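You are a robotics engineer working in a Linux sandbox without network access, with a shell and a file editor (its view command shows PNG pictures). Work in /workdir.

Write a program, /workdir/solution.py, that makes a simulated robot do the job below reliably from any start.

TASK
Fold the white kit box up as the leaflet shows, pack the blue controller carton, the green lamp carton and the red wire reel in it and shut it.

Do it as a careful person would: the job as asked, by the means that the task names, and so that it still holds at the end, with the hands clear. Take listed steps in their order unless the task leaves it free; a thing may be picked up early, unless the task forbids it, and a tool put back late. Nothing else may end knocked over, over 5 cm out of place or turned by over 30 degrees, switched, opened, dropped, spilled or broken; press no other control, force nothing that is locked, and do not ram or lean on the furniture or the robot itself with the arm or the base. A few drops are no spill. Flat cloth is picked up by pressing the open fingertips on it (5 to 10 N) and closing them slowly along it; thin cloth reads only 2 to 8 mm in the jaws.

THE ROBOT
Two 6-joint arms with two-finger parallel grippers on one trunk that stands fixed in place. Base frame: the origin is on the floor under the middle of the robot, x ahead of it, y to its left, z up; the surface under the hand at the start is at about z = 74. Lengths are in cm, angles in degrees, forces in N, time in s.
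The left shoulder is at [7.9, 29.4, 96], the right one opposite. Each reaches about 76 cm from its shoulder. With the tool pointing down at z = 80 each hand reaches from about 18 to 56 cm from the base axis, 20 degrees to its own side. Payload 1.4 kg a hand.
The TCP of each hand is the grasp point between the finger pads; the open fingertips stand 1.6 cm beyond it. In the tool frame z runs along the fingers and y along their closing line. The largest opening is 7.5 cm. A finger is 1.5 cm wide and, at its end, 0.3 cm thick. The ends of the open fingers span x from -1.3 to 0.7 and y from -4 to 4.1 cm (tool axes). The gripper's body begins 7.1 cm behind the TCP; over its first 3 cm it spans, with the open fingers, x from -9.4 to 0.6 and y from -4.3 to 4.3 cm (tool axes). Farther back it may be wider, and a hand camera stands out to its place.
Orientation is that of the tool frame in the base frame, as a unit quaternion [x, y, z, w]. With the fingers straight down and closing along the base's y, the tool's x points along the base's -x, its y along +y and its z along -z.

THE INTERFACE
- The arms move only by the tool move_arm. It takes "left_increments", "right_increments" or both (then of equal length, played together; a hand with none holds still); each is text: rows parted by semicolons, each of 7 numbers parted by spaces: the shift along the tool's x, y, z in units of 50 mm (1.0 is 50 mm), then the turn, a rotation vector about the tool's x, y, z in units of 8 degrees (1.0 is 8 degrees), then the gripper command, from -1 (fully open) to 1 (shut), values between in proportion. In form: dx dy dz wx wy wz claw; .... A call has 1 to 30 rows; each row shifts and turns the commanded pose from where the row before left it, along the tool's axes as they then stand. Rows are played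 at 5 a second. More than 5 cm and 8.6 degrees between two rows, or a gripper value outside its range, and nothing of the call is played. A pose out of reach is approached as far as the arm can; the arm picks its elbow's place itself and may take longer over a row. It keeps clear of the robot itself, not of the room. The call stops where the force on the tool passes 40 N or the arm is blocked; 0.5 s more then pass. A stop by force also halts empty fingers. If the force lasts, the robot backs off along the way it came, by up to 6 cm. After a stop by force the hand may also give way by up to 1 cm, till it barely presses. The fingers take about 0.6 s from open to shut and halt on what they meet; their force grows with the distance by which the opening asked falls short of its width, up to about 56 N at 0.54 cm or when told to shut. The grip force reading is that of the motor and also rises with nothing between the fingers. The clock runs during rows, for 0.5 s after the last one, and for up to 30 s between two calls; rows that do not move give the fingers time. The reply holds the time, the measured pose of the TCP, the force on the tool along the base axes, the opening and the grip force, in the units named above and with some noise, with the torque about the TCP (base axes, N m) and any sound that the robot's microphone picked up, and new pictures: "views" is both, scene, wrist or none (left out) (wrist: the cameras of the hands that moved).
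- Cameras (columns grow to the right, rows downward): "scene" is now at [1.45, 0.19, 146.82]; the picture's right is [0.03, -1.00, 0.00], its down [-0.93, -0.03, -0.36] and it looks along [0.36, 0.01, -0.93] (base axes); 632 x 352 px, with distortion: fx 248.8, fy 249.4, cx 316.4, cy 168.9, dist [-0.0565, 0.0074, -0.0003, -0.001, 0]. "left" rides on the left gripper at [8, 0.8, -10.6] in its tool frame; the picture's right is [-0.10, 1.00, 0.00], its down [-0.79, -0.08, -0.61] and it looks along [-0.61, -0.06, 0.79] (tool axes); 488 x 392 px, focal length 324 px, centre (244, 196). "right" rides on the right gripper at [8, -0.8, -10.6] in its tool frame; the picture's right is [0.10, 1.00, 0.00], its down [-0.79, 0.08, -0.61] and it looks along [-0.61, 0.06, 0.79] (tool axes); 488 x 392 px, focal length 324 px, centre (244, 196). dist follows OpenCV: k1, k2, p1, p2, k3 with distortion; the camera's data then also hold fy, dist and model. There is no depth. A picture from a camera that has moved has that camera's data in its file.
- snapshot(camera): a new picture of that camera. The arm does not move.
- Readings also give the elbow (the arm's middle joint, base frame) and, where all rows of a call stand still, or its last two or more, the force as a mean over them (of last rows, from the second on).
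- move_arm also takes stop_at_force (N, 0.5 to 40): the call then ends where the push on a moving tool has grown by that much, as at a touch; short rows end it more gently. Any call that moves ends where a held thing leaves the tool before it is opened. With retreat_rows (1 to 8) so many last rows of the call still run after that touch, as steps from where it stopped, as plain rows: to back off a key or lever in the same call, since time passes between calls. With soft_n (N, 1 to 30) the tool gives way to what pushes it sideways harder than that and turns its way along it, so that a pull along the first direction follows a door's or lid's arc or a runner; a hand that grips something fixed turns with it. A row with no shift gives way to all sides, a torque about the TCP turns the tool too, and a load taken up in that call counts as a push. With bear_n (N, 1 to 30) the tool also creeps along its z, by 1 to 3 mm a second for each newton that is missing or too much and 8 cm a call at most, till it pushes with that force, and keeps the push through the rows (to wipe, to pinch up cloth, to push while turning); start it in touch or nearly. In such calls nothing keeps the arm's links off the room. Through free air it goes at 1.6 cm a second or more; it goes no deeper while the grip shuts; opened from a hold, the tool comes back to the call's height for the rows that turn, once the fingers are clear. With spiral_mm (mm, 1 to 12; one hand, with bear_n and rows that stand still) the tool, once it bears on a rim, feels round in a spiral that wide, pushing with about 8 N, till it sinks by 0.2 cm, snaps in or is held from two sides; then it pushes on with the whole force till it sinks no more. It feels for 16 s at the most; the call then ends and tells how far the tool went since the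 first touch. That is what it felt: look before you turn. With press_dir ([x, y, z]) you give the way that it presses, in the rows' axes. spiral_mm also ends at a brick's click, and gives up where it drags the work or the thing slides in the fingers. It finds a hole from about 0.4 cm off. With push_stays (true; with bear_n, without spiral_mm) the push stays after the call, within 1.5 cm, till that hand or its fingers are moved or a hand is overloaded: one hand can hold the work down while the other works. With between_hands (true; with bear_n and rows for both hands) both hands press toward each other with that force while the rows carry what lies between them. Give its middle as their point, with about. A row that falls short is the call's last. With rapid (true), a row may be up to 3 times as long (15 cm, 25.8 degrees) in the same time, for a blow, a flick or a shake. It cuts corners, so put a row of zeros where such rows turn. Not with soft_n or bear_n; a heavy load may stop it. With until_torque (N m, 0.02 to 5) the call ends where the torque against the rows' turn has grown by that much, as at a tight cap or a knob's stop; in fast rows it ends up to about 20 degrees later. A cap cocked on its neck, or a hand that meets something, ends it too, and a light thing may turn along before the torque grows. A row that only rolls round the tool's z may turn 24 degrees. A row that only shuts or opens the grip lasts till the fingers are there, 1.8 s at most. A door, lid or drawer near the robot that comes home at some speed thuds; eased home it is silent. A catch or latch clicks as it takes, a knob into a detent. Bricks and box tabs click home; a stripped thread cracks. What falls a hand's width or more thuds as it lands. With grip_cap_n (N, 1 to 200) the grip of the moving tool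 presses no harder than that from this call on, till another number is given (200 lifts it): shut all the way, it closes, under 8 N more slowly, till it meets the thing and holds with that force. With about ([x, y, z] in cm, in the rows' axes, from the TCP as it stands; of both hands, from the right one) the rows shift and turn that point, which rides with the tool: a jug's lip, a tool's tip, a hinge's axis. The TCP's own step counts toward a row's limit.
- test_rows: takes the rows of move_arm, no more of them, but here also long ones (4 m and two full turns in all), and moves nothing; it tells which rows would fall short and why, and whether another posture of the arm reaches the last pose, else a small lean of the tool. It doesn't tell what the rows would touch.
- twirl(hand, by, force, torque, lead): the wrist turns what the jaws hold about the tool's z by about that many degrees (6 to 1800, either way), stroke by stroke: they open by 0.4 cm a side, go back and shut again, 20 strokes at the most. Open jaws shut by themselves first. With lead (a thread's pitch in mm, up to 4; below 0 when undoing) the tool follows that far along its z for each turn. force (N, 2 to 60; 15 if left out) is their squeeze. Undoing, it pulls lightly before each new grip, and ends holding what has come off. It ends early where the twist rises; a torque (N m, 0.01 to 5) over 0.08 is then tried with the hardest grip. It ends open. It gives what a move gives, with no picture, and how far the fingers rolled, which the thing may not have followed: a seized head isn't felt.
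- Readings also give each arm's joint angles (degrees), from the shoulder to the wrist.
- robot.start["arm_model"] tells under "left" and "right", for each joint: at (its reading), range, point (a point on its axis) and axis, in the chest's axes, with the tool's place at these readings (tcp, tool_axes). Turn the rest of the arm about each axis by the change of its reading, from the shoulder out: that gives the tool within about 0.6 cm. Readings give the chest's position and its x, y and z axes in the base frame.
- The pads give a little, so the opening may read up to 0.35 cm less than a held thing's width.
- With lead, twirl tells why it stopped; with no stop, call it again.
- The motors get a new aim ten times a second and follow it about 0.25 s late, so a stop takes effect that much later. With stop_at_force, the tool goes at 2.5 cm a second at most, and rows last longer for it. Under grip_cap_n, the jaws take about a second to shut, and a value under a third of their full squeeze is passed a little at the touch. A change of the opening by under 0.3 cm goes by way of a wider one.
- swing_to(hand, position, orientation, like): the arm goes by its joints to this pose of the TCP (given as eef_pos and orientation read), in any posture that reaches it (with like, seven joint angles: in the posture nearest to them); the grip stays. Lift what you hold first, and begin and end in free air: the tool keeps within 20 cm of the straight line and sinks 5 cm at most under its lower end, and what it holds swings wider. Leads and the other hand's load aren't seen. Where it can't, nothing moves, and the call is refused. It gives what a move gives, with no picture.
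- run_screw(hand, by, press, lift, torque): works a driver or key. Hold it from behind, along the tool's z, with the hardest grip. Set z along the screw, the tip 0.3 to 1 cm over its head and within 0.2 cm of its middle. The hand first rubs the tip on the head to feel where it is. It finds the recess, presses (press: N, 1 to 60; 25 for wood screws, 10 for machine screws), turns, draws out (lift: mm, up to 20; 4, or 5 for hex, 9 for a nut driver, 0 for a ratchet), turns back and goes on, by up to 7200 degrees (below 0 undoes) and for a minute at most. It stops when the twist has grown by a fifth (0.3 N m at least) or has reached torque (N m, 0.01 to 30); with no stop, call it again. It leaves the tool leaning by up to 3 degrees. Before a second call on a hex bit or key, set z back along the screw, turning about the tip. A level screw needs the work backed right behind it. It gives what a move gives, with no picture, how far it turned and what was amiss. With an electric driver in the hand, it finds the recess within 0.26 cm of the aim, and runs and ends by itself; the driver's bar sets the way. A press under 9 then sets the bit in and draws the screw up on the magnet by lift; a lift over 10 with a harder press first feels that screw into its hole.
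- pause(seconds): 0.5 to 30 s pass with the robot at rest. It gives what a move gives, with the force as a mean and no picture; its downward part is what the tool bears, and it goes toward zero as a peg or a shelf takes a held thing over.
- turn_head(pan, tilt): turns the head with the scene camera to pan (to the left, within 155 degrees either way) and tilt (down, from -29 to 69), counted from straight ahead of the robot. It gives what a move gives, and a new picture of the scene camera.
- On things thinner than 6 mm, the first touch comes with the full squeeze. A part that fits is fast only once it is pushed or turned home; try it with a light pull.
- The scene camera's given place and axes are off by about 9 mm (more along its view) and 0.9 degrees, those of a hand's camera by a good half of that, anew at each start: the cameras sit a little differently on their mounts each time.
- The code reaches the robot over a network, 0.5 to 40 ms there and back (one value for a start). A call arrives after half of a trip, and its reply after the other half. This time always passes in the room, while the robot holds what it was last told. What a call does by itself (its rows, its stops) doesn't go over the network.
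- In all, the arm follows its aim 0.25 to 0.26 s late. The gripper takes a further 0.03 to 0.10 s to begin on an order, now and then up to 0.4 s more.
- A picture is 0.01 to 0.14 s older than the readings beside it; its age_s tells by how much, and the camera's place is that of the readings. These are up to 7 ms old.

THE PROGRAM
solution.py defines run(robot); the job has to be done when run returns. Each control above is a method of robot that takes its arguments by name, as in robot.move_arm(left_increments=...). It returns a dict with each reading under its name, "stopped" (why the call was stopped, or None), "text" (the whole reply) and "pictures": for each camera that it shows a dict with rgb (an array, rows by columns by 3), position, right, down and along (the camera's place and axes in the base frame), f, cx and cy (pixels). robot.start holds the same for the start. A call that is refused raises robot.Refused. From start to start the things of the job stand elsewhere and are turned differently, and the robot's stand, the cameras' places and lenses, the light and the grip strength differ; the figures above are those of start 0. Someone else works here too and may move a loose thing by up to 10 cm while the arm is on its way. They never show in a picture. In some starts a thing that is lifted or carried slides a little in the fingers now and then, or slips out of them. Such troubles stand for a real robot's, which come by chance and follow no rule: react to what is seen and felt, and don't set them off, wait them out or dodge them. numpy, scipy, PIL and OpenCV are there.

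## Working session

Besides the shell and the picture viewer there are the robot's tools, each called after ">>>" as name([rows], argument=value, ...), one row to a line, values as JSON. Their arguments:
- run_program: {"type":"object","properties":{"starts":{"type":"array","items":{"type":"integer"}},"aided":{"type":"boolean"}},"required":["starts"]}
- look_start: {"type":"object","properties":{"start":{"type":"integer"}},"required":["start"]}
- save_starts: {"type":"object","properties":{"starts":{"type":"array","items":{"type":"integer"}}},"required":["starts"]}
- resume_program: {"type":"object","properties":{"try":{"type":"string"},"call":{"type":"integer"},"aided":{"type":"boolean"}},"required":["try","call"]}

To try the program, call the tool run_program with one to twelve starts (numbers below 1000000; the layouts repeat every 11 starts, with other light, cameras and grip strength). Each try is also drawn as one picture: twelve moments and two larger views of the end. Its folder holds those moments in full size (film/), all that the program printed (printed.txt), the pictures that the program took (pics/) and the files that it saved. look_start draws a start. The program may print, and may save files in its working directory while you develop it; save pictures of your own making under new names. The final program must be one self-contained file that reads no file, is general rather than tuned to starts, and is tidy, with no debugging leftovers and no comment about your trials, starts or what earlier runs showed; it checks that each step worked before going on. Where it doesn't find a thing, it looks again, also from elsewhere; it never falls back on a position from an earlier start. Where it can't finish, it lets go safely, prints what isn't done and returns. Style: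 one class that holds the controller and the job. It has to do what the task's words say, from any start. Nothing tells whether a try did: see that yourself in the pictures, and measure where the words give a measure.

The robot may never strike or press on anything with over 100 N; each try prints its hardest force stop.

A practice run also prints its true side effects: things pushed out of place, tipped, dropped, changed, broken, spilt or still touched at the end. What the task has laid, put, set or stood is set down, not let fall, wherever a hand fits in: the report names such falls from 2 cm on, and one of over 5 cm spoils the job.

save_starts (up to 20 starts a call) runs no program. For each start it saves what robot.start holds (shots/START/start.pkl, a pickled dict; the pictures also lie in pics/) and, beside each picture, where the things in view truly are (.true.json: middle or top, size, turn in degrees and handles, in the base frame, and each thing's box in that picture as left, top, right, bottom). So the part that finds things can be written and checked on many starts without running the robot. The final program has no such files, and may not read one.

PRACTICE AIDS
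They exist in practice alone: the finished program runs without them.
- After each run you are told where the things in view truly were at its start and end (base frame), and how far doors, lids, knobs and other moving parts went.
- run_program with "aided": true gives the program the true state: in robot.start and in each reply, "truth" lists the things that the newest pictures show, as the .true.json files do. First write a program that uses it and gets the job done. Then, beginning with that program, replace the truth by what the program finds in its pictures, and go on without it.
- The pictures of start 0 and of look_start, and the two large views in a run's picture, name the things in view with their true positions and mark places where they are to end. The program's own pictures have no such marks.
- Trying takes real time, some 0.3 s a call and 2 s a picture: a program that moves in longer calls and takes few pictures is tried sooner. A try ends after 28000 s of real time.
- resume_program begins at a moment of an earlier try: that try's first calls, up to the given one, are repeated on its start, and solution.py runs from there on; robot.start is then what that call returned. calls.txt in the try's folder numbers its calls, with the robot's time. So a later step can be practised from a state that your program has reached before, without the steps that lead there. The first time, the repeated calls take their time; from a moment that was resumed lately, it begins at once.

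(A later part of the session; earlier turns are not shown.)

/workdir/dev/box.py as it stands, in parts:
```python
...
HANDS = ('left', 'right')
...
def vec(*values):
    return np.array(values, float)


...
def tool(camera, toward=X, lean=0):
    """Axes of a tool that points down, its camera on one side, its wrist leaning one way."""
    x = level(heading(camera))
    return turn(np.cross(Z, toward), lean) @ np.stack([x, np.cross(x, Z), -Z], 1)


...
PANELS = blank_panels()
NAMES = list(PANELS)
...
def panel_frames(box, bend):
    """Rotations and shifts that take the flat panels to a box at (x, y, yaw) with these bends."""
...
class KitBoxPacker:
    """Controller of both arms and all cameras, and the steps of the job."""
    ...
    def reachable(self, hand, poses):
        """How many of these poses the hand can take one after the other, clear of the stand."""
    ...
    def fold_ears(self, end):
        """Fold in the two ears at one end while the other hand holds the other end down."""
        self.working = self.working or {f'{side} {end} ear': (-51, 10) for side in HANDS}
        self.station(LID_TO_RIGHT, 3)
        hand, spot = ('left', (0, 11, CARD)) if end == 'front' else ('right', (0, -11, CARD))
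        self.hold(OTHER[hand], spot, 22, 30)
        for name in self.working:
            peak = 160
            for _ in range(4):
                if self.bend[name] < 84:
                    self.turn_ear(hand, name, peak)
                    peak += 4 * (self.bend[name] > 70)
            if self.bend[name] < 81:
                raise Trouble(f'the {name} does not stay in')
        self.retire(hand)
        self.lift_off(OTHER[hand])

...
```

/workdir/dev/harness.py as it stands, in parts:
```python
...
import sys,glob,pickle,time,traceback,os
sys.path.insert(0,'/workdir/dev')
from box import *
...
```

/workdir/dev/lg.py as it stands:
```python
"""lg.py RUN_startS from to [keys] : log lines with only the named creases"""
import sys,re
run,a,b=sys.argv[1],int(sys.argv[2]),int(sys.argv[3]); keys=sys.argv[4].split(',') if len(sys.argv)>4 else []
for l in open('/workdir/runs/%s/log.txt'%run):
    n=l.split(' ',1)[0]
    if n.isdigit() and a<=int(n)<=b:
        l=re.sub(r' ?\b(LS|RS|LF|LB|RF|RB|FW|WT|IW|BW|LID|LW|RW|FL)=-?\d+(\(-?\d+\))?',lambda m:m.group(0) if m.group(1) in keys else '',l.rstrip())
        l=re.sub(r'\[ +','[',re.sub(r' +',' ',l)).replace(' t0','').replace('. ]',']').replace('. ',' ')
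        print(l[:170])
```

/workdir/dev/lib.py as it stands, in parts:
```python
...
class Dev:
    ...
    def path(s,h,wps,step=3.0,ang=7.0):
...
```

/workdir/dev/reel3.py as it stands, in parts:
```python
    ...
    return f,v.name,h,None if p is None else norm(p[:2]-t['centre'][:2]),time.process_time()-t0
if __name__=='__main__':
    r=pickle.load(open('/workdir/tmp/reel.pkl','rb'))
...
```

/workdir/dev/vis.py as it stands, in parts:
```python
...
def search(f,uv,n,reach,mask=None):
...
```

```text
truly, at the start (base frame, cm): white kit box middle [40.4, -2.8, 74.1], turned -69.0 degrees; blue controller carton middle [35.5, 17.3, 74.9], turned 165.0 degrees; white kit box inside top [40.6, -2.7, 74.3], turned -69.0 degrees; green lamp carton middle [49.6, -23.9, 74.9], turned -169.0 degrees; red wire reel middle [25.4, -31.4, 74.9], turned -29.0 degrees; white kit box left front ear middle [27.7, 4.3, 74.1], turned to -0.0 degrees (shut 90.0, open 0.0); white kit box right front ear middle [35.8, -16.6, 74.1], turned to -0.0 degrees (shut 90.0, open 0.0); white kit box front wall middle [31.8, -6.1, 74.1], turned to -0.0 degrees (shut 90.0, open 0.0); white kit box wall top middle [29.1, -7.1, 74.1], turned to -0.0 degrees (shut 90.0, open 0.0); white kit box left side middle [36.4, 7.7, 74.1], turned to -0.0 degrees (shut 90.0, open 0.0); white kit box inner wall middle [26.4, -8.2, 74.1], turned to -0.0 degrees (shut 90.0, open 0.0); white kit box right side middle [44.4, -13.3, 74.1], turned to -0.0 degrees (shut 90.0, open 0.0); white kit box left back ear middle [44.9, 11.0, 74.1], turned to 0.0 degrees (shut 90.0, open 0.0); white kit box back wall middle [49.0, 0.5, 74.1], turned to -0.0 degrees (shut 90.0, open 0.0); white kit box right back ear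 middle [53.0, -9.9, 74.1], turned to 0.0 degrees (shut 90.0, open 0.0); white kit box left lid wing middle [53.8, 13.2, 74.1], turned to 0.0 degrees (shut 90.0, open 0.0)
truly, at the end (base frame, cm): white kit box middle [36.4, 2.9, 74.1], turned -180.0 degrees; blue controller carton middle [40.0, 2.2, 75.2], turned 91.0 degrees; white kit box inside top [36.4, 2.7, 74.3], turned -180.0 degrees; green lamp carton middle [33.1, 5.1, 75.2], turned -180.0 degrees; red wire reel middle [32.7, 0.1, 75.2], turned 149.0 degrees; white kit box wall top middle [36.4, 9.2, 79.3], turned to 87.4 degrees (shut 90.0, open 0.0); white kit box front wall middle [36.4, 9.5, 76.7], turned to 89.4 degrees (shut 90.0, open 0.0); white kit box inner wall middle [36.4, 8.8, 76.8], turned to 91.8 degrees (shut 90.0, open 0.0); white kit box lid flap middle [36.4, 8.4, 76.6], turned to 84.7 degrees (shut 90.0, open 0.0); white kit box back wall middle [36.4, -3.9, 76.7], turned to 87.7 degrees (shut 90.0, open 0.0); white kit box right back ear middle [30.6, -3.5, 76.7], turned to 89.5 degrees (shut 90.0, open 0.0); white kit box lid middle [36.4, 2.2, 79.0], turned to 95.0 degrees (shut 90.0, open 0.0); white kit box right side middle [27.8, 2.8, 76.7], turned to 89.9 degrees (shut 90.0, open 0.0); white kit box left back ear middle [42.2, -3.5, 76.7], turned to 89.5 degrees (shut 90.0, open 0.0); white kit box right lid wing middle [28.3, 2.4, 77.1], turned to 93.4 degrees (shut 90.0, open 0.0); white kit box left side middle [45.1, 2.9, 76.7], turned to 90.3 degrees (shut 90.0, open 0.0)
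truly, parts that move: white kit box left front ear turns from 90 (shut) to 0 (open) degrees: -0 at the start, -53.8 to 152.2 on the way, 89.6 at the end; white kit box right front ear turns from 90 (shut) to 0 (open) degrees: -0 at the start, -46.5 to 158.5 on the way, 89.6 at the end; white kit box front wall turns from 90 (shut) to 0 (open) degrees: -0 at the start, -1.3 to 90.7 on the way, 89.4 at the end; white kit box wall top turns from 90 (shut) to 0 (open) degrees: -0 at the start, -0.4 to 97.1 on the way, 87.4 at the end; white kit box left side turns from 90 (shut) to 0 (open) degrees: -0 at the start, -0 to 153.5 on the way, 90.3 at the end; white kit box inner wall turns from 90 (shut) to 0 (open) degrees: -0 at the start, -0 to 108.3 on the way, 91.8 at the end; white kit box right side turns from 90 (shut) to 0 (open) degrees: -0 at the start, -0 to 151.5 on the way, 89.9 at the end; white kit box left back ear turns from 90 (shut) to 0 (open) degrees: 0 at the start, -53.8 to 155 on the way, 89.5 at the end

start 117: the program ran to its end; ended at 1541 s after 1012 calls; force stops 0; side effects: none; picture: runs/094_start117/film.png
truly, at the start (base frame, cm): white kit box middle [49.0, -3.1, 74.1], turned -178.0 degrees; blue controller carton middle [34.0, 22.0, 74.9], turned 58.0 degrees; white kit box inside top [49.0, -3.2, 74.3], turned -178.0 degrees; green lamp carton middle [30.5, -11.0, 74.9], turned 61.0 degrees; red wire reel middle [38.3, -33.2, 74.9], turned 127.0 degrees; white kit box right lid wing middle [39.4, -21.6, 74.1], turned to 0.0 degrees (shut 90.0, open 0.0); white kit box right back ear middle [38.1, -12.6, 74.1], turned to 0.0 degrees (shut 90.0, open 0.0); white kit box right side middle [37.8, -3.4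, 74.1], turned to -0.0 degrees (shut 90.0, open 0.0); white kit box lid middle [49.5, -21.0, 74.1], turned to -0.0 degrees (shut 90.0, open 0.0); white kit box back wall middle [49.3, -12.3, 74.1], turned to -0.0 degrees (shut 90.0, open 0.0); white kit box right front ear middle [37.6, 5.9, 74.1], turned to -0.0 degrees (shut 90.0, open 0.0); white kit box lid flap middle [49.7, -29.2, 74.1], turned to 0.0 degrees (shut 90.0, open 0.0); white kit box left lid wing middle [59.6, -21.0, 74.1], turned to 0.0 degrees (shut 90.0, open 0.0); white kit box left back ear middle [60.5, -11.9, 74.1], turned to 0.0 degrees (shut 90.0, open 0.0); white kit box wall top middle [48.7, 9.0, 74.1], turned to -0.0 degrees (shut 90.0, open 0.0); white kit box front wall middle [48.8, 6.1, 74.1], turned to -0.0 degrees (shut 90.0, open 0.0)
truly, at the end (base frame, cm): white kit box middle [36.0, 2.2, 74.1], turned -178.0 degrees; blue controller carton middle [39.6, 1.8, 75.2], turned -88.0 degrees; white kit box inside top [36.0, 2.0, 74.3], turned -178.0 degrees; green lamp carton middle [32.6, 4.6, 75.2], turned 3.0 degrees; red wire reel middle [32.7, -1.0, 75.2], turned -117.0 degrees; white kit box wall top middle [35.8, 8.5, 79.3], turned to 82.5 degrees (shut 90.0, open 0.0); white kit box front wall middle [35.8, 8.8, 76.7], turned to 89.5 degrees (shut 90.0, open 0.0); white kit box inner wall middle [35.9, 8.1, 76.8], turned to 96.6 degrees (shut 90.0, open 0.0); white kit box lid flap middle [35.9, 7.7, 76.9], turned to 86.3 degrees (shut 90.0, open 0.0); white kit box back wall middle [36.2, -4.6, 76.7], turned to 87.6 degrees (shut 90.0, open 0.0); white kit box right back ear middle [30.4, -4.3, 76.7], turned to 89.5 degrees (shut 90.0, open 0.0); white kit box lid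 middle [36.1, 1.5, 79.1], turned to 93.4 degrees (shut 90.0, open 0.0); white kit box left back ear middle [42.0, -4.0, 76.7], turned to 89.4 degrees (shut 90.0, open 0.0); white kit box right side middle [27.4, 1.9, 76.7], turned to 89.7 degrees (shut 90.0, open 0.0); white kit box right lid wing middle [28.0, 1.5, 77.2], turned to 93.3 degrees (shut 90.0, open 0.0); white kit box left lid wing middle [44.1, 2.0, 77.2], turned to 94.3 degrees (shut 90.0, open 0.0)
truly, parts that move: white kit box right lid wing turns from 90 (shut) to 0 (open) degrees: 0 at the start, 0 to 163.9 on the way, 93.3 at the end; white kit box right back ear turns from 90 (shut) to 0 (open) degrees: 0 at the start, -63.1 to 159.4 on the way, 89.5 at the end; white kit box right side turns from 90 (shut) to 0 (open) degrees: -0 at the start, -0 to 156.3 on the way, 89.7 at the end; white kit box lid turns from 90 (shut) to 0 (open) degrees: -0 at the start, -6.2 to 93.4 on the way, 93.4 at the end; white kit box back wall turns from 90 (shut) to 0 (open) degrees: -0 at the start, -2.3 to 90.5 on the way, 87.6 at the end; white kit box right front ear turns from 90 (shut) to 0 (open) degrees: -0 at the start, -63.1 to 159.6 on the way, 89.6 at the end; white kit box lid flap turns from 90 (shut) to 0 (open) degrees: 0 at the start, 0 to 129.2 on the way, 86.3 at the end; white kit box left lid wing turns from 90 (shut) to 0 (open) degrees: 0 at the start, 0 to 165.8 on the way, 94.3 at the end

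start 118: the program ran to its end; ended at 1614 s after 1040 calls; force stops 3, the hardest at 40 N; side effects: none; picture: runs/094_start118/film.png
truly, at the start (base frame, cm): white kit box middle [45.1, 12.5, 74.1], turned -46.0 degrees; blue controller carton middle [22.5, 1.0, 74.9], turned -106.0 degrees; white kit box inside top [45.2, 12.7, 74.3], turned -46.0 degrees; green lamp carton middle [50.6, -18.0, 74.9], turned 44.0 degrees; red wire reel middle [32.2, -11.5, 74.9], turned -117.0 degrees; white kit box left front ear middle [30.7, 14.2, 74.1], turned to -0.0 degrees (shut 90.0, open 0.0); white kit box wall top middle [36.3, 4.2, 74.1], turned to -0.0 degrees (shut 90.0, open 0.0); white kit box front wall middle [38.4, 6.2, 74.1], turned to -0.0 degrees (shut 90.0, open 0.0); white kit box inner wall middle [34.3, 2.2, 74.1], turned to -0.0 degrees (shut 90.0, open 0.0); white kit box left side middle [37.3, 20.6, 74.1], turned to -0.0 degrees (shut 90.0, open 0.0); white kit box right front ear middle [46.1, -2.0, 74.1], turned to -0.0 degrees (shut 90.0, open 0.0); white kit box left back ear middle [44.0, 27.0, 74.1], turned to 0.0 degrees (shut 90.0, open 0.0); white kit box back wall middle [51.7, 18.9, 74.1], turned to -0.0 degrees (shut 90.0, open 0.0); white kit box right side middle [52.8, 4.4, 74.1], turned to -0.0 degrees (shut 90.0, open 0.0); white kit box right back ear middle [59.5, 10.8, 74.1], turned to 0.0 degrees (shut 90.0, open 0.0); white kit box left lid wing middle [51.3, 32.4, 74.1], turned to 0.0 degrees (shut 90.0, open 0.0)
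truly, at the end (base frame, cm): white kit box middle [36.6, 2.4, 74.1], turned -180.0 degrees; blue controller carton middle [40.6, 1.9, 75.2], turned -90.0 degrees; white kit box inside top [36.6, 2.2, 74.3], turned -180.0 degrees; green lamp carton middle [33.4, 4.5, 75.2], turned 0.0 degrees; red wire reel middle [33.4, -0.4, 75.2], turned -49.0 degrees; white kit box wall top middle [36.6, 8.7, 79.3], turned to 89.3 degrees (shut 90.0, open 0.0); white kit box front wall middle [36.6, 9.0, 76.7], turned to 89.4 degrees (shut 90.0, open 0.0); white kit box inner wall middle [36.6, 8.3, 76.7], turned to 89.9 degrees (shut 90.0, open 0.0); white kit box lid flap middle [36.6, 7.9, 76.5], turned to 84.4 degrees (shut 90.0, open 0.0); white kit box back wall middle [36.7, -4.4, 76.7], turned to 87.7 degrees (shut 90.0, open 0.0); white kit box right back ear middle [30.9, -4.0, 76.7], turned to 89.5 degrees (shut 90.0, open 0.0); white kit box left back ear middle [42.5, -4.0, 76.7], turned to 89.5 degrees (shut 90.0, open 0.0); white kit box lid middle [36.6, 1.6, 78.9], turned to 95.3 degrees (shut 90.0, open 0.0); white kit box right side middle [28.0, 2.3, 76.7], turned to 89.8 degrees (shut 90.0, open 0.0); white kit box left side middle [45.3, 2.4, 76.7], turned to 90.1 degrees (shut 90.0, open 0.0); white kit box left lid wing middle [44.7, 1.9, 77.0], turned to 92.7 degrees (shut 90.0, open 0.0)
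truly, parts that move: white kit box left front ear turns from 90 (shut) to 0 (open) degrees: -0 at the start, -58.6 to 156.2 on the way, 89.6 at the end; white kit box wall top turns from 90 (shut) to 0 (open) degrees: -0 at the start, -0.2 to 97.4 on the way, 89.3 at the end; white kit box front wall turns from 90 (shut) to 0 (open) degrees: -0 at the start, -1.2 to 90.6 on the way, 89.4 at the end; white kit box inner wall turns from 90 (shut) to 0 (open) degrees: -0 at the start, -0 to 108.2 on the way, 89.9 at the end; white kit box left side turns from 90 (shut) to 0 (open) degrees: -0 at the start, -0 to 154.9 on the way, 90.1 at the end; white kit box right front ear turns from 90 (shut) to 0 (open) degrees: -0 at the start, -35.8 to 159.3 on the way, 89.6 at the end; white kit box left back ear turns from 90 (shut) to 0 (open) degrees: 0 at the start, -58.5 to 156.3 on the way, 89.5 at the end; white kit box back wall turns from 90 (shut) to 0 (open) degrees: -0 at the start, -3.2 to 90.5 on the way, 87.7 at the end

start 119: the program ran to its end; ended at 1477 s after 931 calls; force stops 0; side effects: none; picture: runs/094_start119/film.png
truly, at the start (base frame, cm): white kit box middle [52.8, -9.4, 74.1], turned -26.0 degrees; blue controller carton middle [35.3, 11.2, 74.9], turned 138.0 degrees; white kit box inside top [52.9, -9.2, 74.3], turned -26.0 degrees; green lamp carton middle [34.2, 0.1, 74.9], turned 168.0 degrees; red wire reel middle [30.2, -31.0, 74.9], turned 76.0 degrees; white kit box inner wall middle [46.1, -22.8, 74.1], turned to -0.0 degrees (shut 90.0, open 0.0); white kit box wall top middle [47.4, -20.2, 74.1], turned to -0.0 degrees (shut 90.0, open 0.0); white kit box left front ear middle [38.6, -12.7,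 74.1], turned to -0.0 degrees (shut 90.0, open 0.0); white kit box front wall middle [48.7, -17.6, 74.1], turned to -0.0 degrees (shut 90.0, open 0.0); white kit box left back ear middle [46.8, 3.8, 74.1], turned to 0.0 degrees (shut 90.0, open 0.0); white kit box left side middle [42.7, -4.4, 74.1], turned to -0.0 degrees (shut 90.0, open 0.0); white kit box left lid wing middle [51.8, 11.5, 74.1], turned to 0.0 degrees (shut 90.0, open 0.0); white kit box right front ear middle [58.7, -22.6, 74.1], turned to -0.0 degrees (shut 90.0, open 0.0); white kit box back wall middle [56.9, -1.1, 74.1], turned to -0.0 degrees (shut 90.0, open 0.0); white kit box lid middle [60.8, 6.7, 74.1], turned to -0.0 degrees (shut 90.0, open 0.0); white kit box right side middle [62.8, -14.3, 74.1], turned to -0.0 degrees (shut 90.0, open 0.0)
truly, at the end (base frame, cm): white kit box middle [36.6, 2.2, 74.1], turned -179.0 degrees; blue controller carton middle [40.3, 1.7, 75.2], turned 92.0 degrees; white kit box inside top [36.6, 2.0, 74.3], turned -179.0 degrees; green lamp carton middle [33.3, 4.3, 75.2], turned -179.0 degrees; red wire reel middle [33.3, -0.9, 75.2], turned -173.0 degrees; white kit box wall top middle [36.5, 8.5, 79.3], turned to 85.6 degrees (shut 90.0, open 0.0); white kit box front wall middle [36.5, 8.9, 76.7], turned to 89.5 degrees (shut 90.0, open 0.0); white kit box inner wall middle [36.5, 8.2, 76.8], turned to 93.5 degrees (shut 90.0, open 0.0); white kit box lid flap middle [36.5, 7.7, 76.6], turned to 84.7 degrees (shut 90.0, open 0.0); white kit box right back ear middle [31.0, -4.3, 76.7], turned to 89.5 degrees (shut 90.0, open 0.0); white kit box back wall middle [36.8, -4.6, 76.7], turned to 87.7 degrees (shut 90.0, open 0.0); white kit box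 left back ear middle [42.5, -4.0, 76.7], turned to 89.5 degrees (shut 90.0, open 0.0); white kit box lid middle [36.6, 1.5, 79.0], turned to 95.0 degrees (shut 90.0, open 0.0); white kit box right side middle [28.0, 2.0, 76.7], turned to 89.7 degrees (shut 90.0, open 0.0); white kit box right lid wing middle [28.5, 1.5, 77.1], turned to 91.6 degrees (shut 90.0, open 0.0); white kit box left side middle [45.3, 2.4, 76.7], turned to 90.1 degrees (shut 90.0, open 0.0)
truly, parts that move: white kit box inner wall turns from 90 (shut) to 0 (open) degrees: -0 at the start, -0 to 109.1 on the way, 93.5 at the end; white kit box wall top turns from 90 (shut) to 0 (open) degrees: -0 at the start, -0.6 to 97.2 on the way, 85.6 at the end; white kit box left front ear turns from 90 (shut) to 0 (open) degrees: -0 at the start, -42.2 to 156 on the way, 89.6 at the end; white kit box front wall turns from 90 (shut) to 0 (open) degrees: -0 at the start, -1.3 to 90.6 on the way, 89.5 at the end; white kit box left back ear turns from 90 (shut) to 0 (open) degrees: 0 at the start, -42.2 to 155 on the way, 89.5 at the end; white kit box left side turns from 90 (shut) to 0 (open) degrees: -0 at the start, -0 to 150.4 on the way, 90.1 at the end; white kit box left lid wing turns from 90 (shut) to 0 (open) degrees: 0 at the start, 0 to 166.9 on the way, 94.8 at the end; white kit box right front ear turns from 90 (shut) to 0 (open) degrees: -0 at the start, -55.1 to 159 on the way, 89.6 at the end
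```

```bash
cd /workdir; grep TROUBLE runs/094_start*/log.txt | cut -c10-200; python3 dev/lg.py 094_start109 335 410 RS,RF,LF | grep -v hardest | cut -c1-170; ls runs/094_start109/ck*.pkl
```

```text
start109/log.txt:340 TROUBLE the right front ear is out of reach ['fold_ears', 'turn_ear']
start109/log.txt:358 TROUBLE the right front ear is out of reach ['fold_ears', 'turn_ear']
start109/log.txt:372 TROUBLE the right front ear is out of reach ['fold_ears', 'turn_ear']
start109/log.txt:384 TROUBLE the right front ear is out of reach ['fold_ears', 'turn_ear']
start109/log.txt:397 TROUBLE the right front ear is out of reach ['fold_ears', 'turn_ear']
start109/log.txt:411 TROUBLE the right front ear is out of reach ['fold_ears', 'turn_ear']
start109/log.txt:424 TROUBLE the right front ear is out of reach ['fold_ears', 'turn_ear']
start115/log.txt:913 TROUBLE the right hand is held back ['shut_lid', 'swing_lid', 'steer']
start116/log.txt:74 TROUBLE a hand was stopped on its way: stopped in row 7 (right hand): the held thing left the tool; the commanded pose is now the measured one ['clear_table', 'park', 'tra
start116/log.txt:820 TROUBLE the red wire reel is not between the fingers ['pack', 'pick']
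start117/log.txt:883 TROUBLE a hand was stopped on its way: stopped in row 8 (right hand): the held thing left the tool; the commanded pose is now the measured one ['pack', 'travel']
335 fold_ears/turn_ear l[-4.3 -6 3] F[2 -2 3] w0.2 RS=86 LF=95 RF=-26 B36.3,3.0,-179
336 turn_ear/grip l[-4.3 -6.2 2.8] F[2 -1 2] w2.2 RS=86 LF=88 RF=-26 B36.3,3.0,-179
337 fold_ears/turn_ear l[-4 -13.1 9.5] F[-4 1 0] w2.2 RS=86 LF=88 RF=-26 B36.3,3.0,-179
340 look l 0.78 box [37.3 3 -179.1] err [1 0 -0.1] RS=86 RF=-27 LF=88
340 TROUBLE the right front ear is out of reach ['fold_ears', 'turn_ear']
340 <lambda> RS=86 LF=88 RF=-26 B36.3,3.0,-179
341 back_off/withdraw l[-4.1 -12.9 9.8] F[3 -1 -1] w2.2 RS=86 LF=88 RF=-26 B36.3,3.0,-179
342 back_off/withdraw l[-4.1 -12.8 9.8] F[1 -1 0] w2.2 RS=86 LF=88 RF=-26 B36.3,3.0,-179
343 back_off/withdraw RS=86 LF=88 RF=-26 B36.3,3.0,-179
344 back_off/withdraw r[0.3 11.1 0.3] F[-3 0 3] w0.0 RS=86 LF=88 RF=-26 B36.3,3.0,-179
345 back_off/withdraw r[0.2 11.1 0.4] F[-3 1 2] w0.0 RS=86 LF=88 RF=-26 B36.3,3.0,-179
346 back_off/withdraw r[0.2 15.3 6.5] F[0 -1 0] w0.0 RS=86 LF=88 RF=-26 B36.3,3.0,-179
347 retire/travel RS=86 LF=88 RF=-26 B36.3,3.0,-179
348 retire/travel RS=86 LF=88 RF=-25 B36.3,3.0,-179
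349 look 0.85 box [37.3 3 -179.1] err [1 -0 -0.1] RS=86 RF=-27 LF=87
350 approach/travel r[0.1 12.3 8.7] F[0 1 1] w0.0 RS=86 LF=88 RF=-25 B36.3,3.0,-179
353 look r 0.84 box [37.3 3 -179.1] err [1 -0 -0.1] RS=86 RF=-26 LF=87
354 hold/settle r[0.1 11.2 1.4] F[0 1 1] w0.0 RS=86 LF=88 RF=-25 B36.3,3.0,-179
355 hold/settle r[-0.2 10.9 1.5] F[3 1 1] w0.0 RS=86 LF=88 RF=-25 B36.3,3.0,-179
356 hold/press r[0.1 11 0.4] F[0 2 5] w0.0 RS=86 LF=88 RF=-25 B36.3,3.1,-179
357 hold/press r[0.1 11.1 0.1] F[-2 5 19] w0.0 RS=86 LF=88 RF=-25 B36.3,3.1,-179
358 hold/press r[0.2 11.2 0] F[-2 6 22] w0.0 RS=86 LF=88 RF=-25 B36.3,3.1,-179
358 TROUBLE the right front ear is out of reach ['fold_ears', 'turn_ear']
358 <lambda> r[0.2 11.2 0] F[-2 6 22] w0.0 RS=86 LF=88 RF=-25 B36.3,3.1,-179
359 back_off/withdraw r[0.1 11.1 0.3] F[-4 0 0] w0.0 RS=86 LF=88 RF=-25 B36.3,3.1,-179
360 back_off/withdraw r[0 11 0.4] F[-3 0 2] w0.0 RS=86 LF=88 RF=-25 B36.3,3.1,-179
361 back_off/withdraw r[0.2 15.1 6.5] F[0 0 -1] w0.0 RS=86 LF=88 RF=-25 B36.3,3.1,-179
362 retire/travel RS=86 LF=88 RF=-25 B36.3,3.1,-179
363 look 0.84 box [37.3 3 -179.1] err [1 -0.1 -0.1] RS=86 RF=-26 LF=86
364 approach/travel r[0.3 12.3 8.5] F[3 0 0] w0.0 RS=86 LF=88 RF=-25 B36.3,3.1,-179
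367 look r 0.84 box [37.3 3.1 -179.1] err [1 -0 -0.1] RS=86 RF=-27 LF=87
368 hold/settle r[0.2 11.2 1.4] F[0 1 1] w0.0 RS=86 LF=88 RF=-25 B36.3,3.1,-179
369 hold/settle r[-0.1 11 1.4] F[2 1 1] w0.0 RS=86 LF=88 RF=-25 B36.3,3.1,-179
370 hold/press r[0.1 11 0.3] F[2 2 6] w0.0 RS=86 LF=88 RF=-25 B36.3,3.1,-179
371 hold/press r[0.2 11.1 0.1] F[1 4 19] w0.0 RS=86 LF=88 RF=-25 B36.3,3.1,-179
372 hold/press r[0.3 11.2 0] F[0 5 22] w0.0 RS=86 LF=88 RF=-25 B36.3,3.1,-179
372 TROUBLE the right front ear is out of reach ['fold_ears', 'turn_ear']
372 <lambda> r[0.3 11.2 0] F[0 5 22] w0.0 RS=86 LF=88 RF=-25 B36.3,3.1,-179
373 back_off/withdraw r[0.2 11.1 0.3] F[1 0 3] w0.0 RS=86 LF=88 RF=-25 B36.3,3.1,-179
374 back_off/withdraw r[0.2 11 0.3] F[1 1 2] w0.0 RS=86 LF=88 RF=-25 B36.3,3.1,-179
375 back_off/withdraw r[0.2 15.2 6.5] F[-1 -1 -2] w0.0 RS=86 LF=88 RF=-25 B36.3,3.1,-179
376 retire/travel RS=86 LF=88 RF=-25 B36.3,3.1,-179
377 look 0.85 box [37.3 3.1 -179.1] err [1 -0 -0.1] RS=86 RF=-26 LF=86
378 approach/travel r[0.1 12.3 8.6] F[-1 1 0] w0.0 RS=86 LF=88 RF=-25 B36.3,3.1,-179
381 look r 0.83 box [37.3 3.1 -179.2] err [1 -0 -0.2] RS=86 RF=-27 LF=86
382 hold/settle r[0.1 11.2 1.5] F[0 0 1] w0.0 RS=86 LF=88 RF=-25 B36.3,3.1,-179
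383 hold/press r[0.2 11.2 0.4] F[0 1 4] w0.0 RS=86 LF=88 RF=-25 B36.3,3.1,-179
384 hold/press r[0.3 11.3 0.1] F[-2 5 21] w0.0 RS=86 LF=88 RF=-25 B36.3,3.1,-179
384 TROUBLE the right front ear is out of reach ['fold_ears', 'turn_ear']
384 <lambda> r[0.3 11.3 0.1] F[-2 5 21] w0.0 RS=86 LF=88 RF=-25 B36.3,3.1,-179
385 back_off/withdraw r[0.2 11.3 0.3] F[1 0 1] w0.0 RS=86 LF=88 RF=-25 B36.3,3.1,-179
386 back_off/withdraw r[0.2 11.3 0.4] F[-2 1 2] w0.0 RS=86 LF=88 RF=-25 B36.3,3.1,-179
387 back_off/withdraw r[0.2 15.3 6.5] F[1 -1 -1] w0.0 RS=86 LF=88 RF=-25 B36.3,3.1,-179
388 retire/travel RS=86 LF=88 RF=-25 B36.3,3.1,-179
389 look 0.84 box [37.3 3.1 -179.1] err [1 -0 -0.1] RS=86 RF=-26 LF=86
390 approach/travel r[0.3 12.2 8.6] F[2 1 0] w0.0 RS=86 LF=88 RF=-25 B36.3,3.1,-179
393 look r 0.82 box [37.3 3.1 -179.2] err [1 -0 -0.2] RS=86 RF=-26 LF=87
394 hold/settle r[0.2 11.3 1.4] F[0 0 2] w0.0 RS=86 LF=88 RF=-25 B36.3,3.1,-179
395 hold/settle r[-0.1 11 1.4] F[2 2 2] w0.0 RS=86 LF=88 RF=-25 B36.3,3.1,-179
396 hold/press r[0.1 11 0.3] F[3 2 5] w0.0 RS=86 LF=88 RF=-25 B36.3,3.2,-179
397 hold/press r[0.2 11.2 0.1] F[0 6 21] w0.0 RS=86 LF=88 RF=-25 B36.3,3.2,-179
397 TROUBLE the right front ear is out of reach ['fold_ears', 'turn_ear']
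397 <lambda> r[0.2 11.2 0.1] F[0 6 21] w0.0 RS=86 LF=88 RF=-25 B36.3,3.2,-179
398 back_off/withdraw r[0.1 11.1 0.3] F[2 -1 0] w0.0 RS=86 LF=88 RF=-25 B36.3,3.2,-179
399 back_off/withdraw r[0.1 11.1 0.4] F[2 0 2] w0.0 RS=86 LF=88 RF=-25 B36.3,3.2,-179
400 back_off/withdraw r[0.1 15 6.6] F[1 -1 -1] w0.0 RS=86 LF=88 RF=-25 B36.3,3.2,-179
401 retire/travel RS=86 LF=88 RF=-25 B36.3,3.2,-179
402 look 0.84 box [37.3 3.1 -179.2] err [1 -0.1 -0.2] RS=86 RF=-27 LF=86
403 approach/travel r[0.5 12.3 8.6] F[2 1 1] w0.0 RS=86 LF=88 RF=-25 B36.3,3.2,-179
406 look r 0.84 box [37.3 3.2 -179.2] err [1 -0 -0.2] RS=86 RF=-27 LF=87
407 hold/settle r[0.3 11.4 1.4] F[1 0 2] w0.0 RS=86 LF=88 RF=-25 B36.3,3.2,-179
408 hold/settle r[-0.1 10.9 1.5] F[2 1 2] w0.0 RS=86 LF=88 RF=-25 B36.3,3.2,-179
409 hold/press r[0.2 10.9 0.3] F[2 2 6] w0.0 RS=86 LF=88 RF=-25 B36.3,3.3,-179
410 hold/press r[0.2 11 0.1] F[-1 4 18] w0.0 RS=86 LF=88 RF=-25 B36.3,3.3,-179
runs/094_start109/ck0157.pkl
runs/094_start109/ck0243.pkl
runs/094_start109/ck0301.pkl
```

```bash
cd /workdir; cat > dev/earreach.py <<'E'
import sys,glob,pickle
sys.path.insert(0,'/workdir/dev')
from box import *
from multiprocessing import Pool
def load(f):
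    s=KitBoxPacker.__new__(KitBoxPacker); s.__dict__.update(pickle.load(open(f,'rb'))); return s
def counts(s,hand,name,peak=160):
    _, crease, out, outline = PANELS[name]
    def held(angle, way):
        axes, origin = (part[NAMES.index(name)] for part in panel_frames(s.box, {**s.bend, name: angle}))
        spot = np.sign(outline[0][0]) * 11.4 * X + crease + (3.3 if way < 0 else 4.6) * out
        return origin + axes @ spot, tool(way * axes @ out)
    angles = np.linspace(s.bend[name], peak, 18)
    return [s.reachable(hand, [held(a, way) for a in angles]) for way in (1,-1)]
def one(f):
    s=load(f); o=[]
    for x in (35,36,37,38,39,40,41):
        s.box=vec(x,3,-180); s.bend.update({'left side':87,'right side':87}); r=[]
        for hand,end in (('left','front'),('right','back')):
            for side in HANDS:
                n=f'{side} {end} ear'; s.bend[n]=-27; r.append(max(counts(s,hand,n)))
        o.append('/'.join(map(str,r)))
    return f[14:],o,(s.arm['left'].point[0]-s.nominal['left'].point[0]).round(1)
if __name__=='__main__':
    fs=[sorted(glob.glob(d+'/ck*.pkl'))[0] for d in sorted(glob.glob('/workdir/runs/094_*')+glob.glob('/workdir/runs/089_*'))]
    with Pool(2) as p:
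        for r in p.map(one,fs): print(*r)
E
python3 dev/earreach.py
```

```text
089_start84/ck0185.pkl ['18/9/18/10', '18/9/18/10', '18/9/18/10', '18/9/18/9', '18/9/18/9', '18/9/18/9', '18/9/18/9'] [ 0.3  0.6 -0.3]
089_start85/ck0193.pkl ['18/0/18/10', '18/9/18/10', '18/9/18/9', '18/9/18/9', '18/9/18/9', '18/9/18/9', '18/9/18/9'] [ 0.6  0.1 -0.3]
089_start86/ck0173.pkl ['18/9/18/0', '18/9/18/10', '18/9/18/10', '18/9/18/10', '18/9/18/10', '18/8/18/10', '18/8/18/9'] [-0.3 -0.1 -0.3]
089_start87/ck0148.pkl ['18/0/18/10', '18/0/18/10', '18/9/18/9', '18/9/18/9', '18/9/18/9', '18/9/18/9', '18/9/18/9'] [ 0.6  0.  -0.3]
089_start88/ck0162.pkl ['18/9/18/10', '18/9/18/10', '18/9/18/10', '18/9/18/10', '18/8/18/9', '18/8/18/9', '18/8/18/9'] [-0.8  0.3 -0.4]
089_start89/ck0196.pkl ['18/0/18/0', '18/9/18/10', '18/9/18/10', '18/9/18/10', '18/9/18/10', '18/9/18/9', '18/9/18/9'] [ 0.5  0.6 -0.4]
089_start90/ck0165.pkl ['18/9/18/10', '18/9/18/10', '18/9/18/10', '18/9/18/10', '18/9/18/9', '18/9/18/9', '18/9/18/9'] [-1.3  0.   0.1]
089_start91/ck0166.pkl ['18/9/18/10', '18/9/18/10', '18/9/18/9', '18/9/18/9', '18/9/18/9', '18/9/18/9', '18/8/18/9'] [-0.8 -0.2 -0.2]
089_start92/ck0168.pkl ['18/9/18/10', '18/9/18/10', '18/9/18/9', '18/9/18/9', '18/9/18/9', '18/9/18/9', '18/8/18/9'] [ 0.3  0.6 -0.1]
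089_start93/ck0149.pkl ['18/9/18/0', '18/9/18/10', '18/9/18/10', '18/9/18/10', '18/9/18/10', '18/8/18/10', '18/8/18/10'] [ 0.2  0.  -0.1]
089_start94/ck0165.pkl ['18/9/18/10', '18/9/18/10', '18/9/18/10', '18/9/18/9', '18/9/18/9', '18/9/18/9', '18/9/18/9'] [-0.6  0.5 -0.1]
089_start95/ck0191.pkl ['18/9/18/10', '18/9/18/10', '18/9/18/10', '18/9/18/10', '18/9/18/9', '18/9/18/9', '18/9/18/9'] [ 0.7  0.4 -0.2]
094_start108/ck0172.pkl ['18/9/18/0', '18/9/18/10', '18/9/18/10', '18/9/18/10', '18/9/18/10', '18/8/18/10', '18/8/18/9'] [-0.4 -0.4 -0.2]
094_start109/ck0157.pkl ['18/0/18/10', '18/0/18/10', '18/0/18/9', '18/9/18/9', '18/9/18/9', '18/9/18/9', '18/9/18/9'] [ 1.9 -0.4 -0.6]
094_start110/ck0164.pkl ['18/9/18/10', '18/9/18/10', '18/9/18/10', '18/8/18/10', '18/8/18/9', '18/8/18/9', '18/8/18/9'] [-0.9  0.2 -0.3]
094_start111/ck0183.pkl ['18/0/18/0', '18/9/18/10', '18/9/18/10', '18/9/18/10', '18/9/18/10', '18/9/18/10', '18/9/18/9'] [ 1.1  0.1 -0.6]
094_start112/ck0170.pkl ['18/9/18/0', '18/9/18/10', '18/9/18/10', '18/9/18/10', '18/9/18/9', '18/9/18/9', '18/9/18/9'] [-1.  -0.2  0. ]
094_start113/ck0168.pkl ['18/0/18/10', '18/9/18/9', '18/9/18/9', '18/9/18/9', '18/9/18/9', '18/9/18/9', '18/9/18/9'] [ 0.2  0.3 -0.2]
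094_start114/ck0169.pkl ['18/0/18/10', '18/9/18/10', '18/9/18/9', '18/9/18/9', '18/9/18/9', '18/9/18/9', '18/9/18/9'] [ 1.   0.8 -0.1]
094_start115/ck0150.pkl ['18/9/18/10', '18/9/18/10', '18/9/18/10', '18/9/18/10', '18/9/18/10', '18/8/18/10', '18/8/18/10'] [ 0.   0.4 -0.1]
094_start116/ck0175.pkl ['18/9/18/10', '18/9/18/10', '18/9/18/10', '18/9/18/9', '18/9/18/9', '18/9/18/9', '18/9/18/9'] [-0.6  0.5 -0.1]
094_start117/ck0183.pkl ['18/9/18/10', '18/9/18/10', '18/9/18/10', '18/9/18/10', '18/9/18/9', '18/9/18/9', '18/9/18/9'] [ 0.7  0.5 -0.3]
094_start118/ck0213.pkl ['18/9/18/10', '18/9/18/9', '18/9/18/9', '18/9/18/9', '18/9/18/9', '18/9/18/9', '18/8/18/9'] [ 0.2 -0.2 -0.5]
094_start119/ck0171.pkl ['18/9/18/0', '18/9/18/10', '18/9/18/10', '18/9/18/10', '18/8/18/10', '18/8/18/10', '18/8/18/9'] [-0.7 -0.3 -0.4]
```

```bash
cd /workdir; python3 - <<'E'
import glob,re,numpy as np
from collections import defaultdict
D=defaultdict(list)
for f in glob.glob('runs/0[89][1489]_*/log.txt')+glob.glob('runs/078_*/log.txt'):
    last=None
    for l in open(f):
        m=re.search(r'look \w* ?[\d.]+ box \[(\S+) (\S+) (\S+)\]',re.sub(r'\s+',' ',l).replace('[ ','[').replace(' ]',']'))
        if m: last=[float(x) for x in m.groups()]
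        m=re.search(r'MARK (\d+)',l)
        if m and last: D[int(m[1])].append(last)
for k in sorted(D):
    a=np.array(D[k]); print(k,len(a),'x',np.percentile(a[:,0],[0,10,50,90,100]).round(1),'y',np.percentile(a[:,1],[0,10,50,90,100]).round(1))
E
python3 dev/lg.py 094_start115 895 935 BW,LID,FL | grep -v hardest | cut -c1-170; grep -n "Trouble(" src/*.py | grep -i "reach"
```

```text
1 72 x [31.1 33.2 36.3 36.7 37.1] y [-0.5 -0.3  0.2  0.9  1.3]
2 72 x [30.9 32.9 36.1 36.6 36.9] y [-1.1 -0.7  0.   0.9  1.7]
3 72 x [31.  33.  35.9 36.5 36.6] y [-1.8 -0.6  0.2  1.2  2.1]
4 71 x [36.5 36.8 37.  37.3 37.9] y [2.3 2.5 2.8 3.1 3.5]
5 71 x [36.1 36.7 37.  37.2 37.9] y [2.  2.2 2.5 2.8 3.1]
6 71 x [36.2 36.6 37.  37.5 38.1] y [-0.7  0.7  1.2  1.8  2.3]
7 70 x [36.2 36.6 37.  37.4 38. ] y [0.4 1.  1.5 2.1 3.3]
8 70 x [49.2 49.6 49.9 50.4 50.7] y [-0.6 -0.4  0.   0.6  0.9]
9 70 x [49.1 49.6 49.9 50.3 50.4] y [-1.1 -0.3  0.2  0.6  1. ]
10 70 x [35.1 35.3 35.6 35.9 36.1] y [1.2 1.5 1.8 2.1 2.4]
11 69 x [35.2 35.5 35.7 36.  36.2] y [1.2 1.5 1.8 2.1 2.3]
12 67 x [35.2 35.5 35.7 36.  36.2] y [1.3 1.5 1.9 2.1 2.4]
13 66 x [35.3 35.5 35.9 36.2 36.5] y [1.5 1.8 2.3 2.8 3.4]
895 hold/settle l[0.1 -6.5 6.6] F[0 0 1] w0.0 BW=23 FL=63 B36.6,1.7,-179
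896 hold/settle l[0.1 -6.3 6.5] F[2 -1 -1] w0.0 BW=23 FL=63 B36.6,1.7,-179
897 hold/press l[0.1 -6.3 5.5] F[0 0 1] w0.0 BW=23 FL=63 B36.6,1.7,-179
898 hold/press l[0.2 -6.4 5] F[-2 -4 23] w0.0 BW=23 FL=63 B36.6,1.7,-179
899 hold/press l[0.3 -6.4 5] F[-2 -3 24] w0.0 BW=23 FL=63 B36.6,1.7,-179
900 shut_lid/hold l[0.3 -6.3 5.1] F[-2 -7 25] w0.0 BW=23 FL=63 B36.6,1.7,-179
901 swing_lid/travel r[0.1 30.2 12.3] F[0 0 1] w0.0 BW=23 FL=63 B36.6,1.6,-179
902 shut_lid/swing_lid r[0.3 21.1 1.8] F[-2 1 -2] w0.0 BW=23 FL=63 B36.6,1.6,-179
903 shut_lid/swing_lid r[-0.1 16.5 8.8] F[1 0 2] w7.5 BW=56 LID=7 FL=63 B36.6,1.6,-179
904 follow/steer r[0.2 13.8 9.3] F[0 2 0] w7.5 BW=67 LID=7 FL=63 B36.6,1.6,-179
905 follow/steer r[0 11.4 10] F[1 1 -3] w7.5 BW=79 LID=7 FL=63 B36.6,1.6,-179
906 follow/steer r[0.2 9.4 10.2] F[1 1 -2] w7.5 BW=88 LID=7 FL=63 B36.6,1.6,-179
907 follow/steer r[0 8.1 10.4] F[4 2 0] w7.5 BW=90 LID=12 FL=63 B36.6,1.6,-179
908 follow/steer r[-0.2 6.9 8.7] F[0 2 5] w7.5 BW=90 LID=24 FL=63 B36.6,1.6,-179
909 swing_lid/steer r[-0.2 6.6 7.5] F[0 2 5] w7.5 BW=90 LID=32 FL=63 B36.6,1.6,-179
910 swing_lid/steer r[-0.1 6.6 7] F[0 1 5] w7.5 BW=90 LID=35 FL=63 B36.6,1.6,-179
911 swing_lid/steer r[-0.1 5.8 6.3] F[1 4 4] w7.5 BW=90 LID=47 FL=63 B36.6,1.6,-179
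912 swing_lid/steer r[0.1 5 6] F[3 10 6] w7.5 BW=90 LID=55 FL=63 B36.6,1.6,-179
913 swing_lid/steer r[0.2 4.9 6] F[2 14 6] w7.4 BW=91 LID=55 FL=63 B36.6,1.6,-179
913 TROUBLE the right hand is held back ['shut_lid', 'swing_lid', 'steer']
913 <lambda> r[0.2 4.9 6] F[2 14 6] w7.4 BW=91 LID=55 FL=63 B36.6,1.6,-179
914 back_off/withdraw r[0.1 5 6.2] F[-1 1 0] w7.5 BW=90 LID=56 FL=63 B36.6,1.6,-179
915 back_off/withdraw r[0.1 5 6.2] F[-1 2 -2] w7.5 BW=90 LID=56 FL=63 B36.6,1.6,-179
916 back_off/withdraw r[-0.1 10.3 11.6] F[-1 0 -2] w7.5 BW=67 LID=34 FL=63 B36.6,1.6,-179
917 back_off/withdraw l[0.1 -6 5.5] F[-2 -3 3] w0.0 BW=66 LID=34 FL=63 B36.6,1.5,-179
918 back_off/withdraw l[0.1 -6 5.5] F[-4 -2 2] w0.0 BW=66 LID=34 FL=63 B36.6,1.5,-179
919 back_off/withdraw l[-0.1 -10.4 11.5] F[-1 0 -1] w0.0 BW=66 LID=34 FL=63 B36.6,1.5,-179
920 retire/travel BW=66 LID=34 FL=63 B36.6,1.5,-179
921 retire/travel BW=48 LID=28 FL=63 B36.6,1.5,-179
923 look 0.71 box [36 1.6 -179] err [-0.6 0.1 0] BW=51(48) LID=24(28) FL=63
924 look 0.73 box [36 1.6 -179] err [-0.6 0.1 0] BW=50 LID=26 FL=63
925 approach/travel l[0.1 -7.6 11] F[0 0 2] w0.0 BW=48 LID=28 FL=63 B36.6,1.5,-179
928 look l 0.66 box [36.1 1.6 -178.9] err [-0.5 0.1 0.1] BW=49 LID=27 FL=63
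929 hold/settle l[0.2 -6.4 6.5] F[-1 0 2] w0.0 BW=48 LID=28 FL=63 B36.6,1.5,-179
930 hold/settle l[-0.1 -6.3 6.6] F[3 0 1] w0.0 BW=48 LID=28 FL=63 B36.6,1.5,-179
931 hold/press l[0.1 -6.4 5.5] F[0 0 2] w0.0 BW=48 LID=28 FL=63 B36.6,1.5,-179
932 hold/press l[0.1 -6.4 5.1] F[-3 -4 23] w0.0 BW=48 LID=28 FL=63 B36.6,1.5,-179
933 hold/press l[0.2 -6.4 5] F[-2 -5 24] w0.0 BW=48 LID=28 FL=63 B36.6,1.5,-179
934 shut_lid/hold l[0.2 -6.3 5.1] F[-2 -8 25] w0.0 BW=48 LID=28 FL=63 B36.6,1.5,-179
935 swing_lid/travel r[0.1 30 12.4] F[2 0 1] w0.0 BW=48 LID=28 FL=63 B36.6,1.5,-179
src/b_motion.py:100:        raise Trouble(f'the {hand} hand cannot reach {p.round(1)}')
src/b_motion.py:171:            raise Trouble(f'the {hand} hand was stopped: {self.read["stopped"] or "out of reach"}')
src/b_motion.py:197:            raise Trouble(f'the {hand} hand cannot reach {above(p).round(1)}')
src/b_motion.py:212:            raise Trouble(f'a hand was stopped on its way: {self.read["stopped"] or "out of reach"}')
src/d_items.py:83:        raise Trouble(f'the {name} is out of reach')
src/e_fold.py:19:            raise Trouble('the box is out of reach')
src/e_fold.py:93:                raise Trouble(f'a push was stopped: {self.read["stopped"] or "out of reach"}')
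src/e_fold.py:217:            raise Trouble(f'the {name} is out of reach')
```

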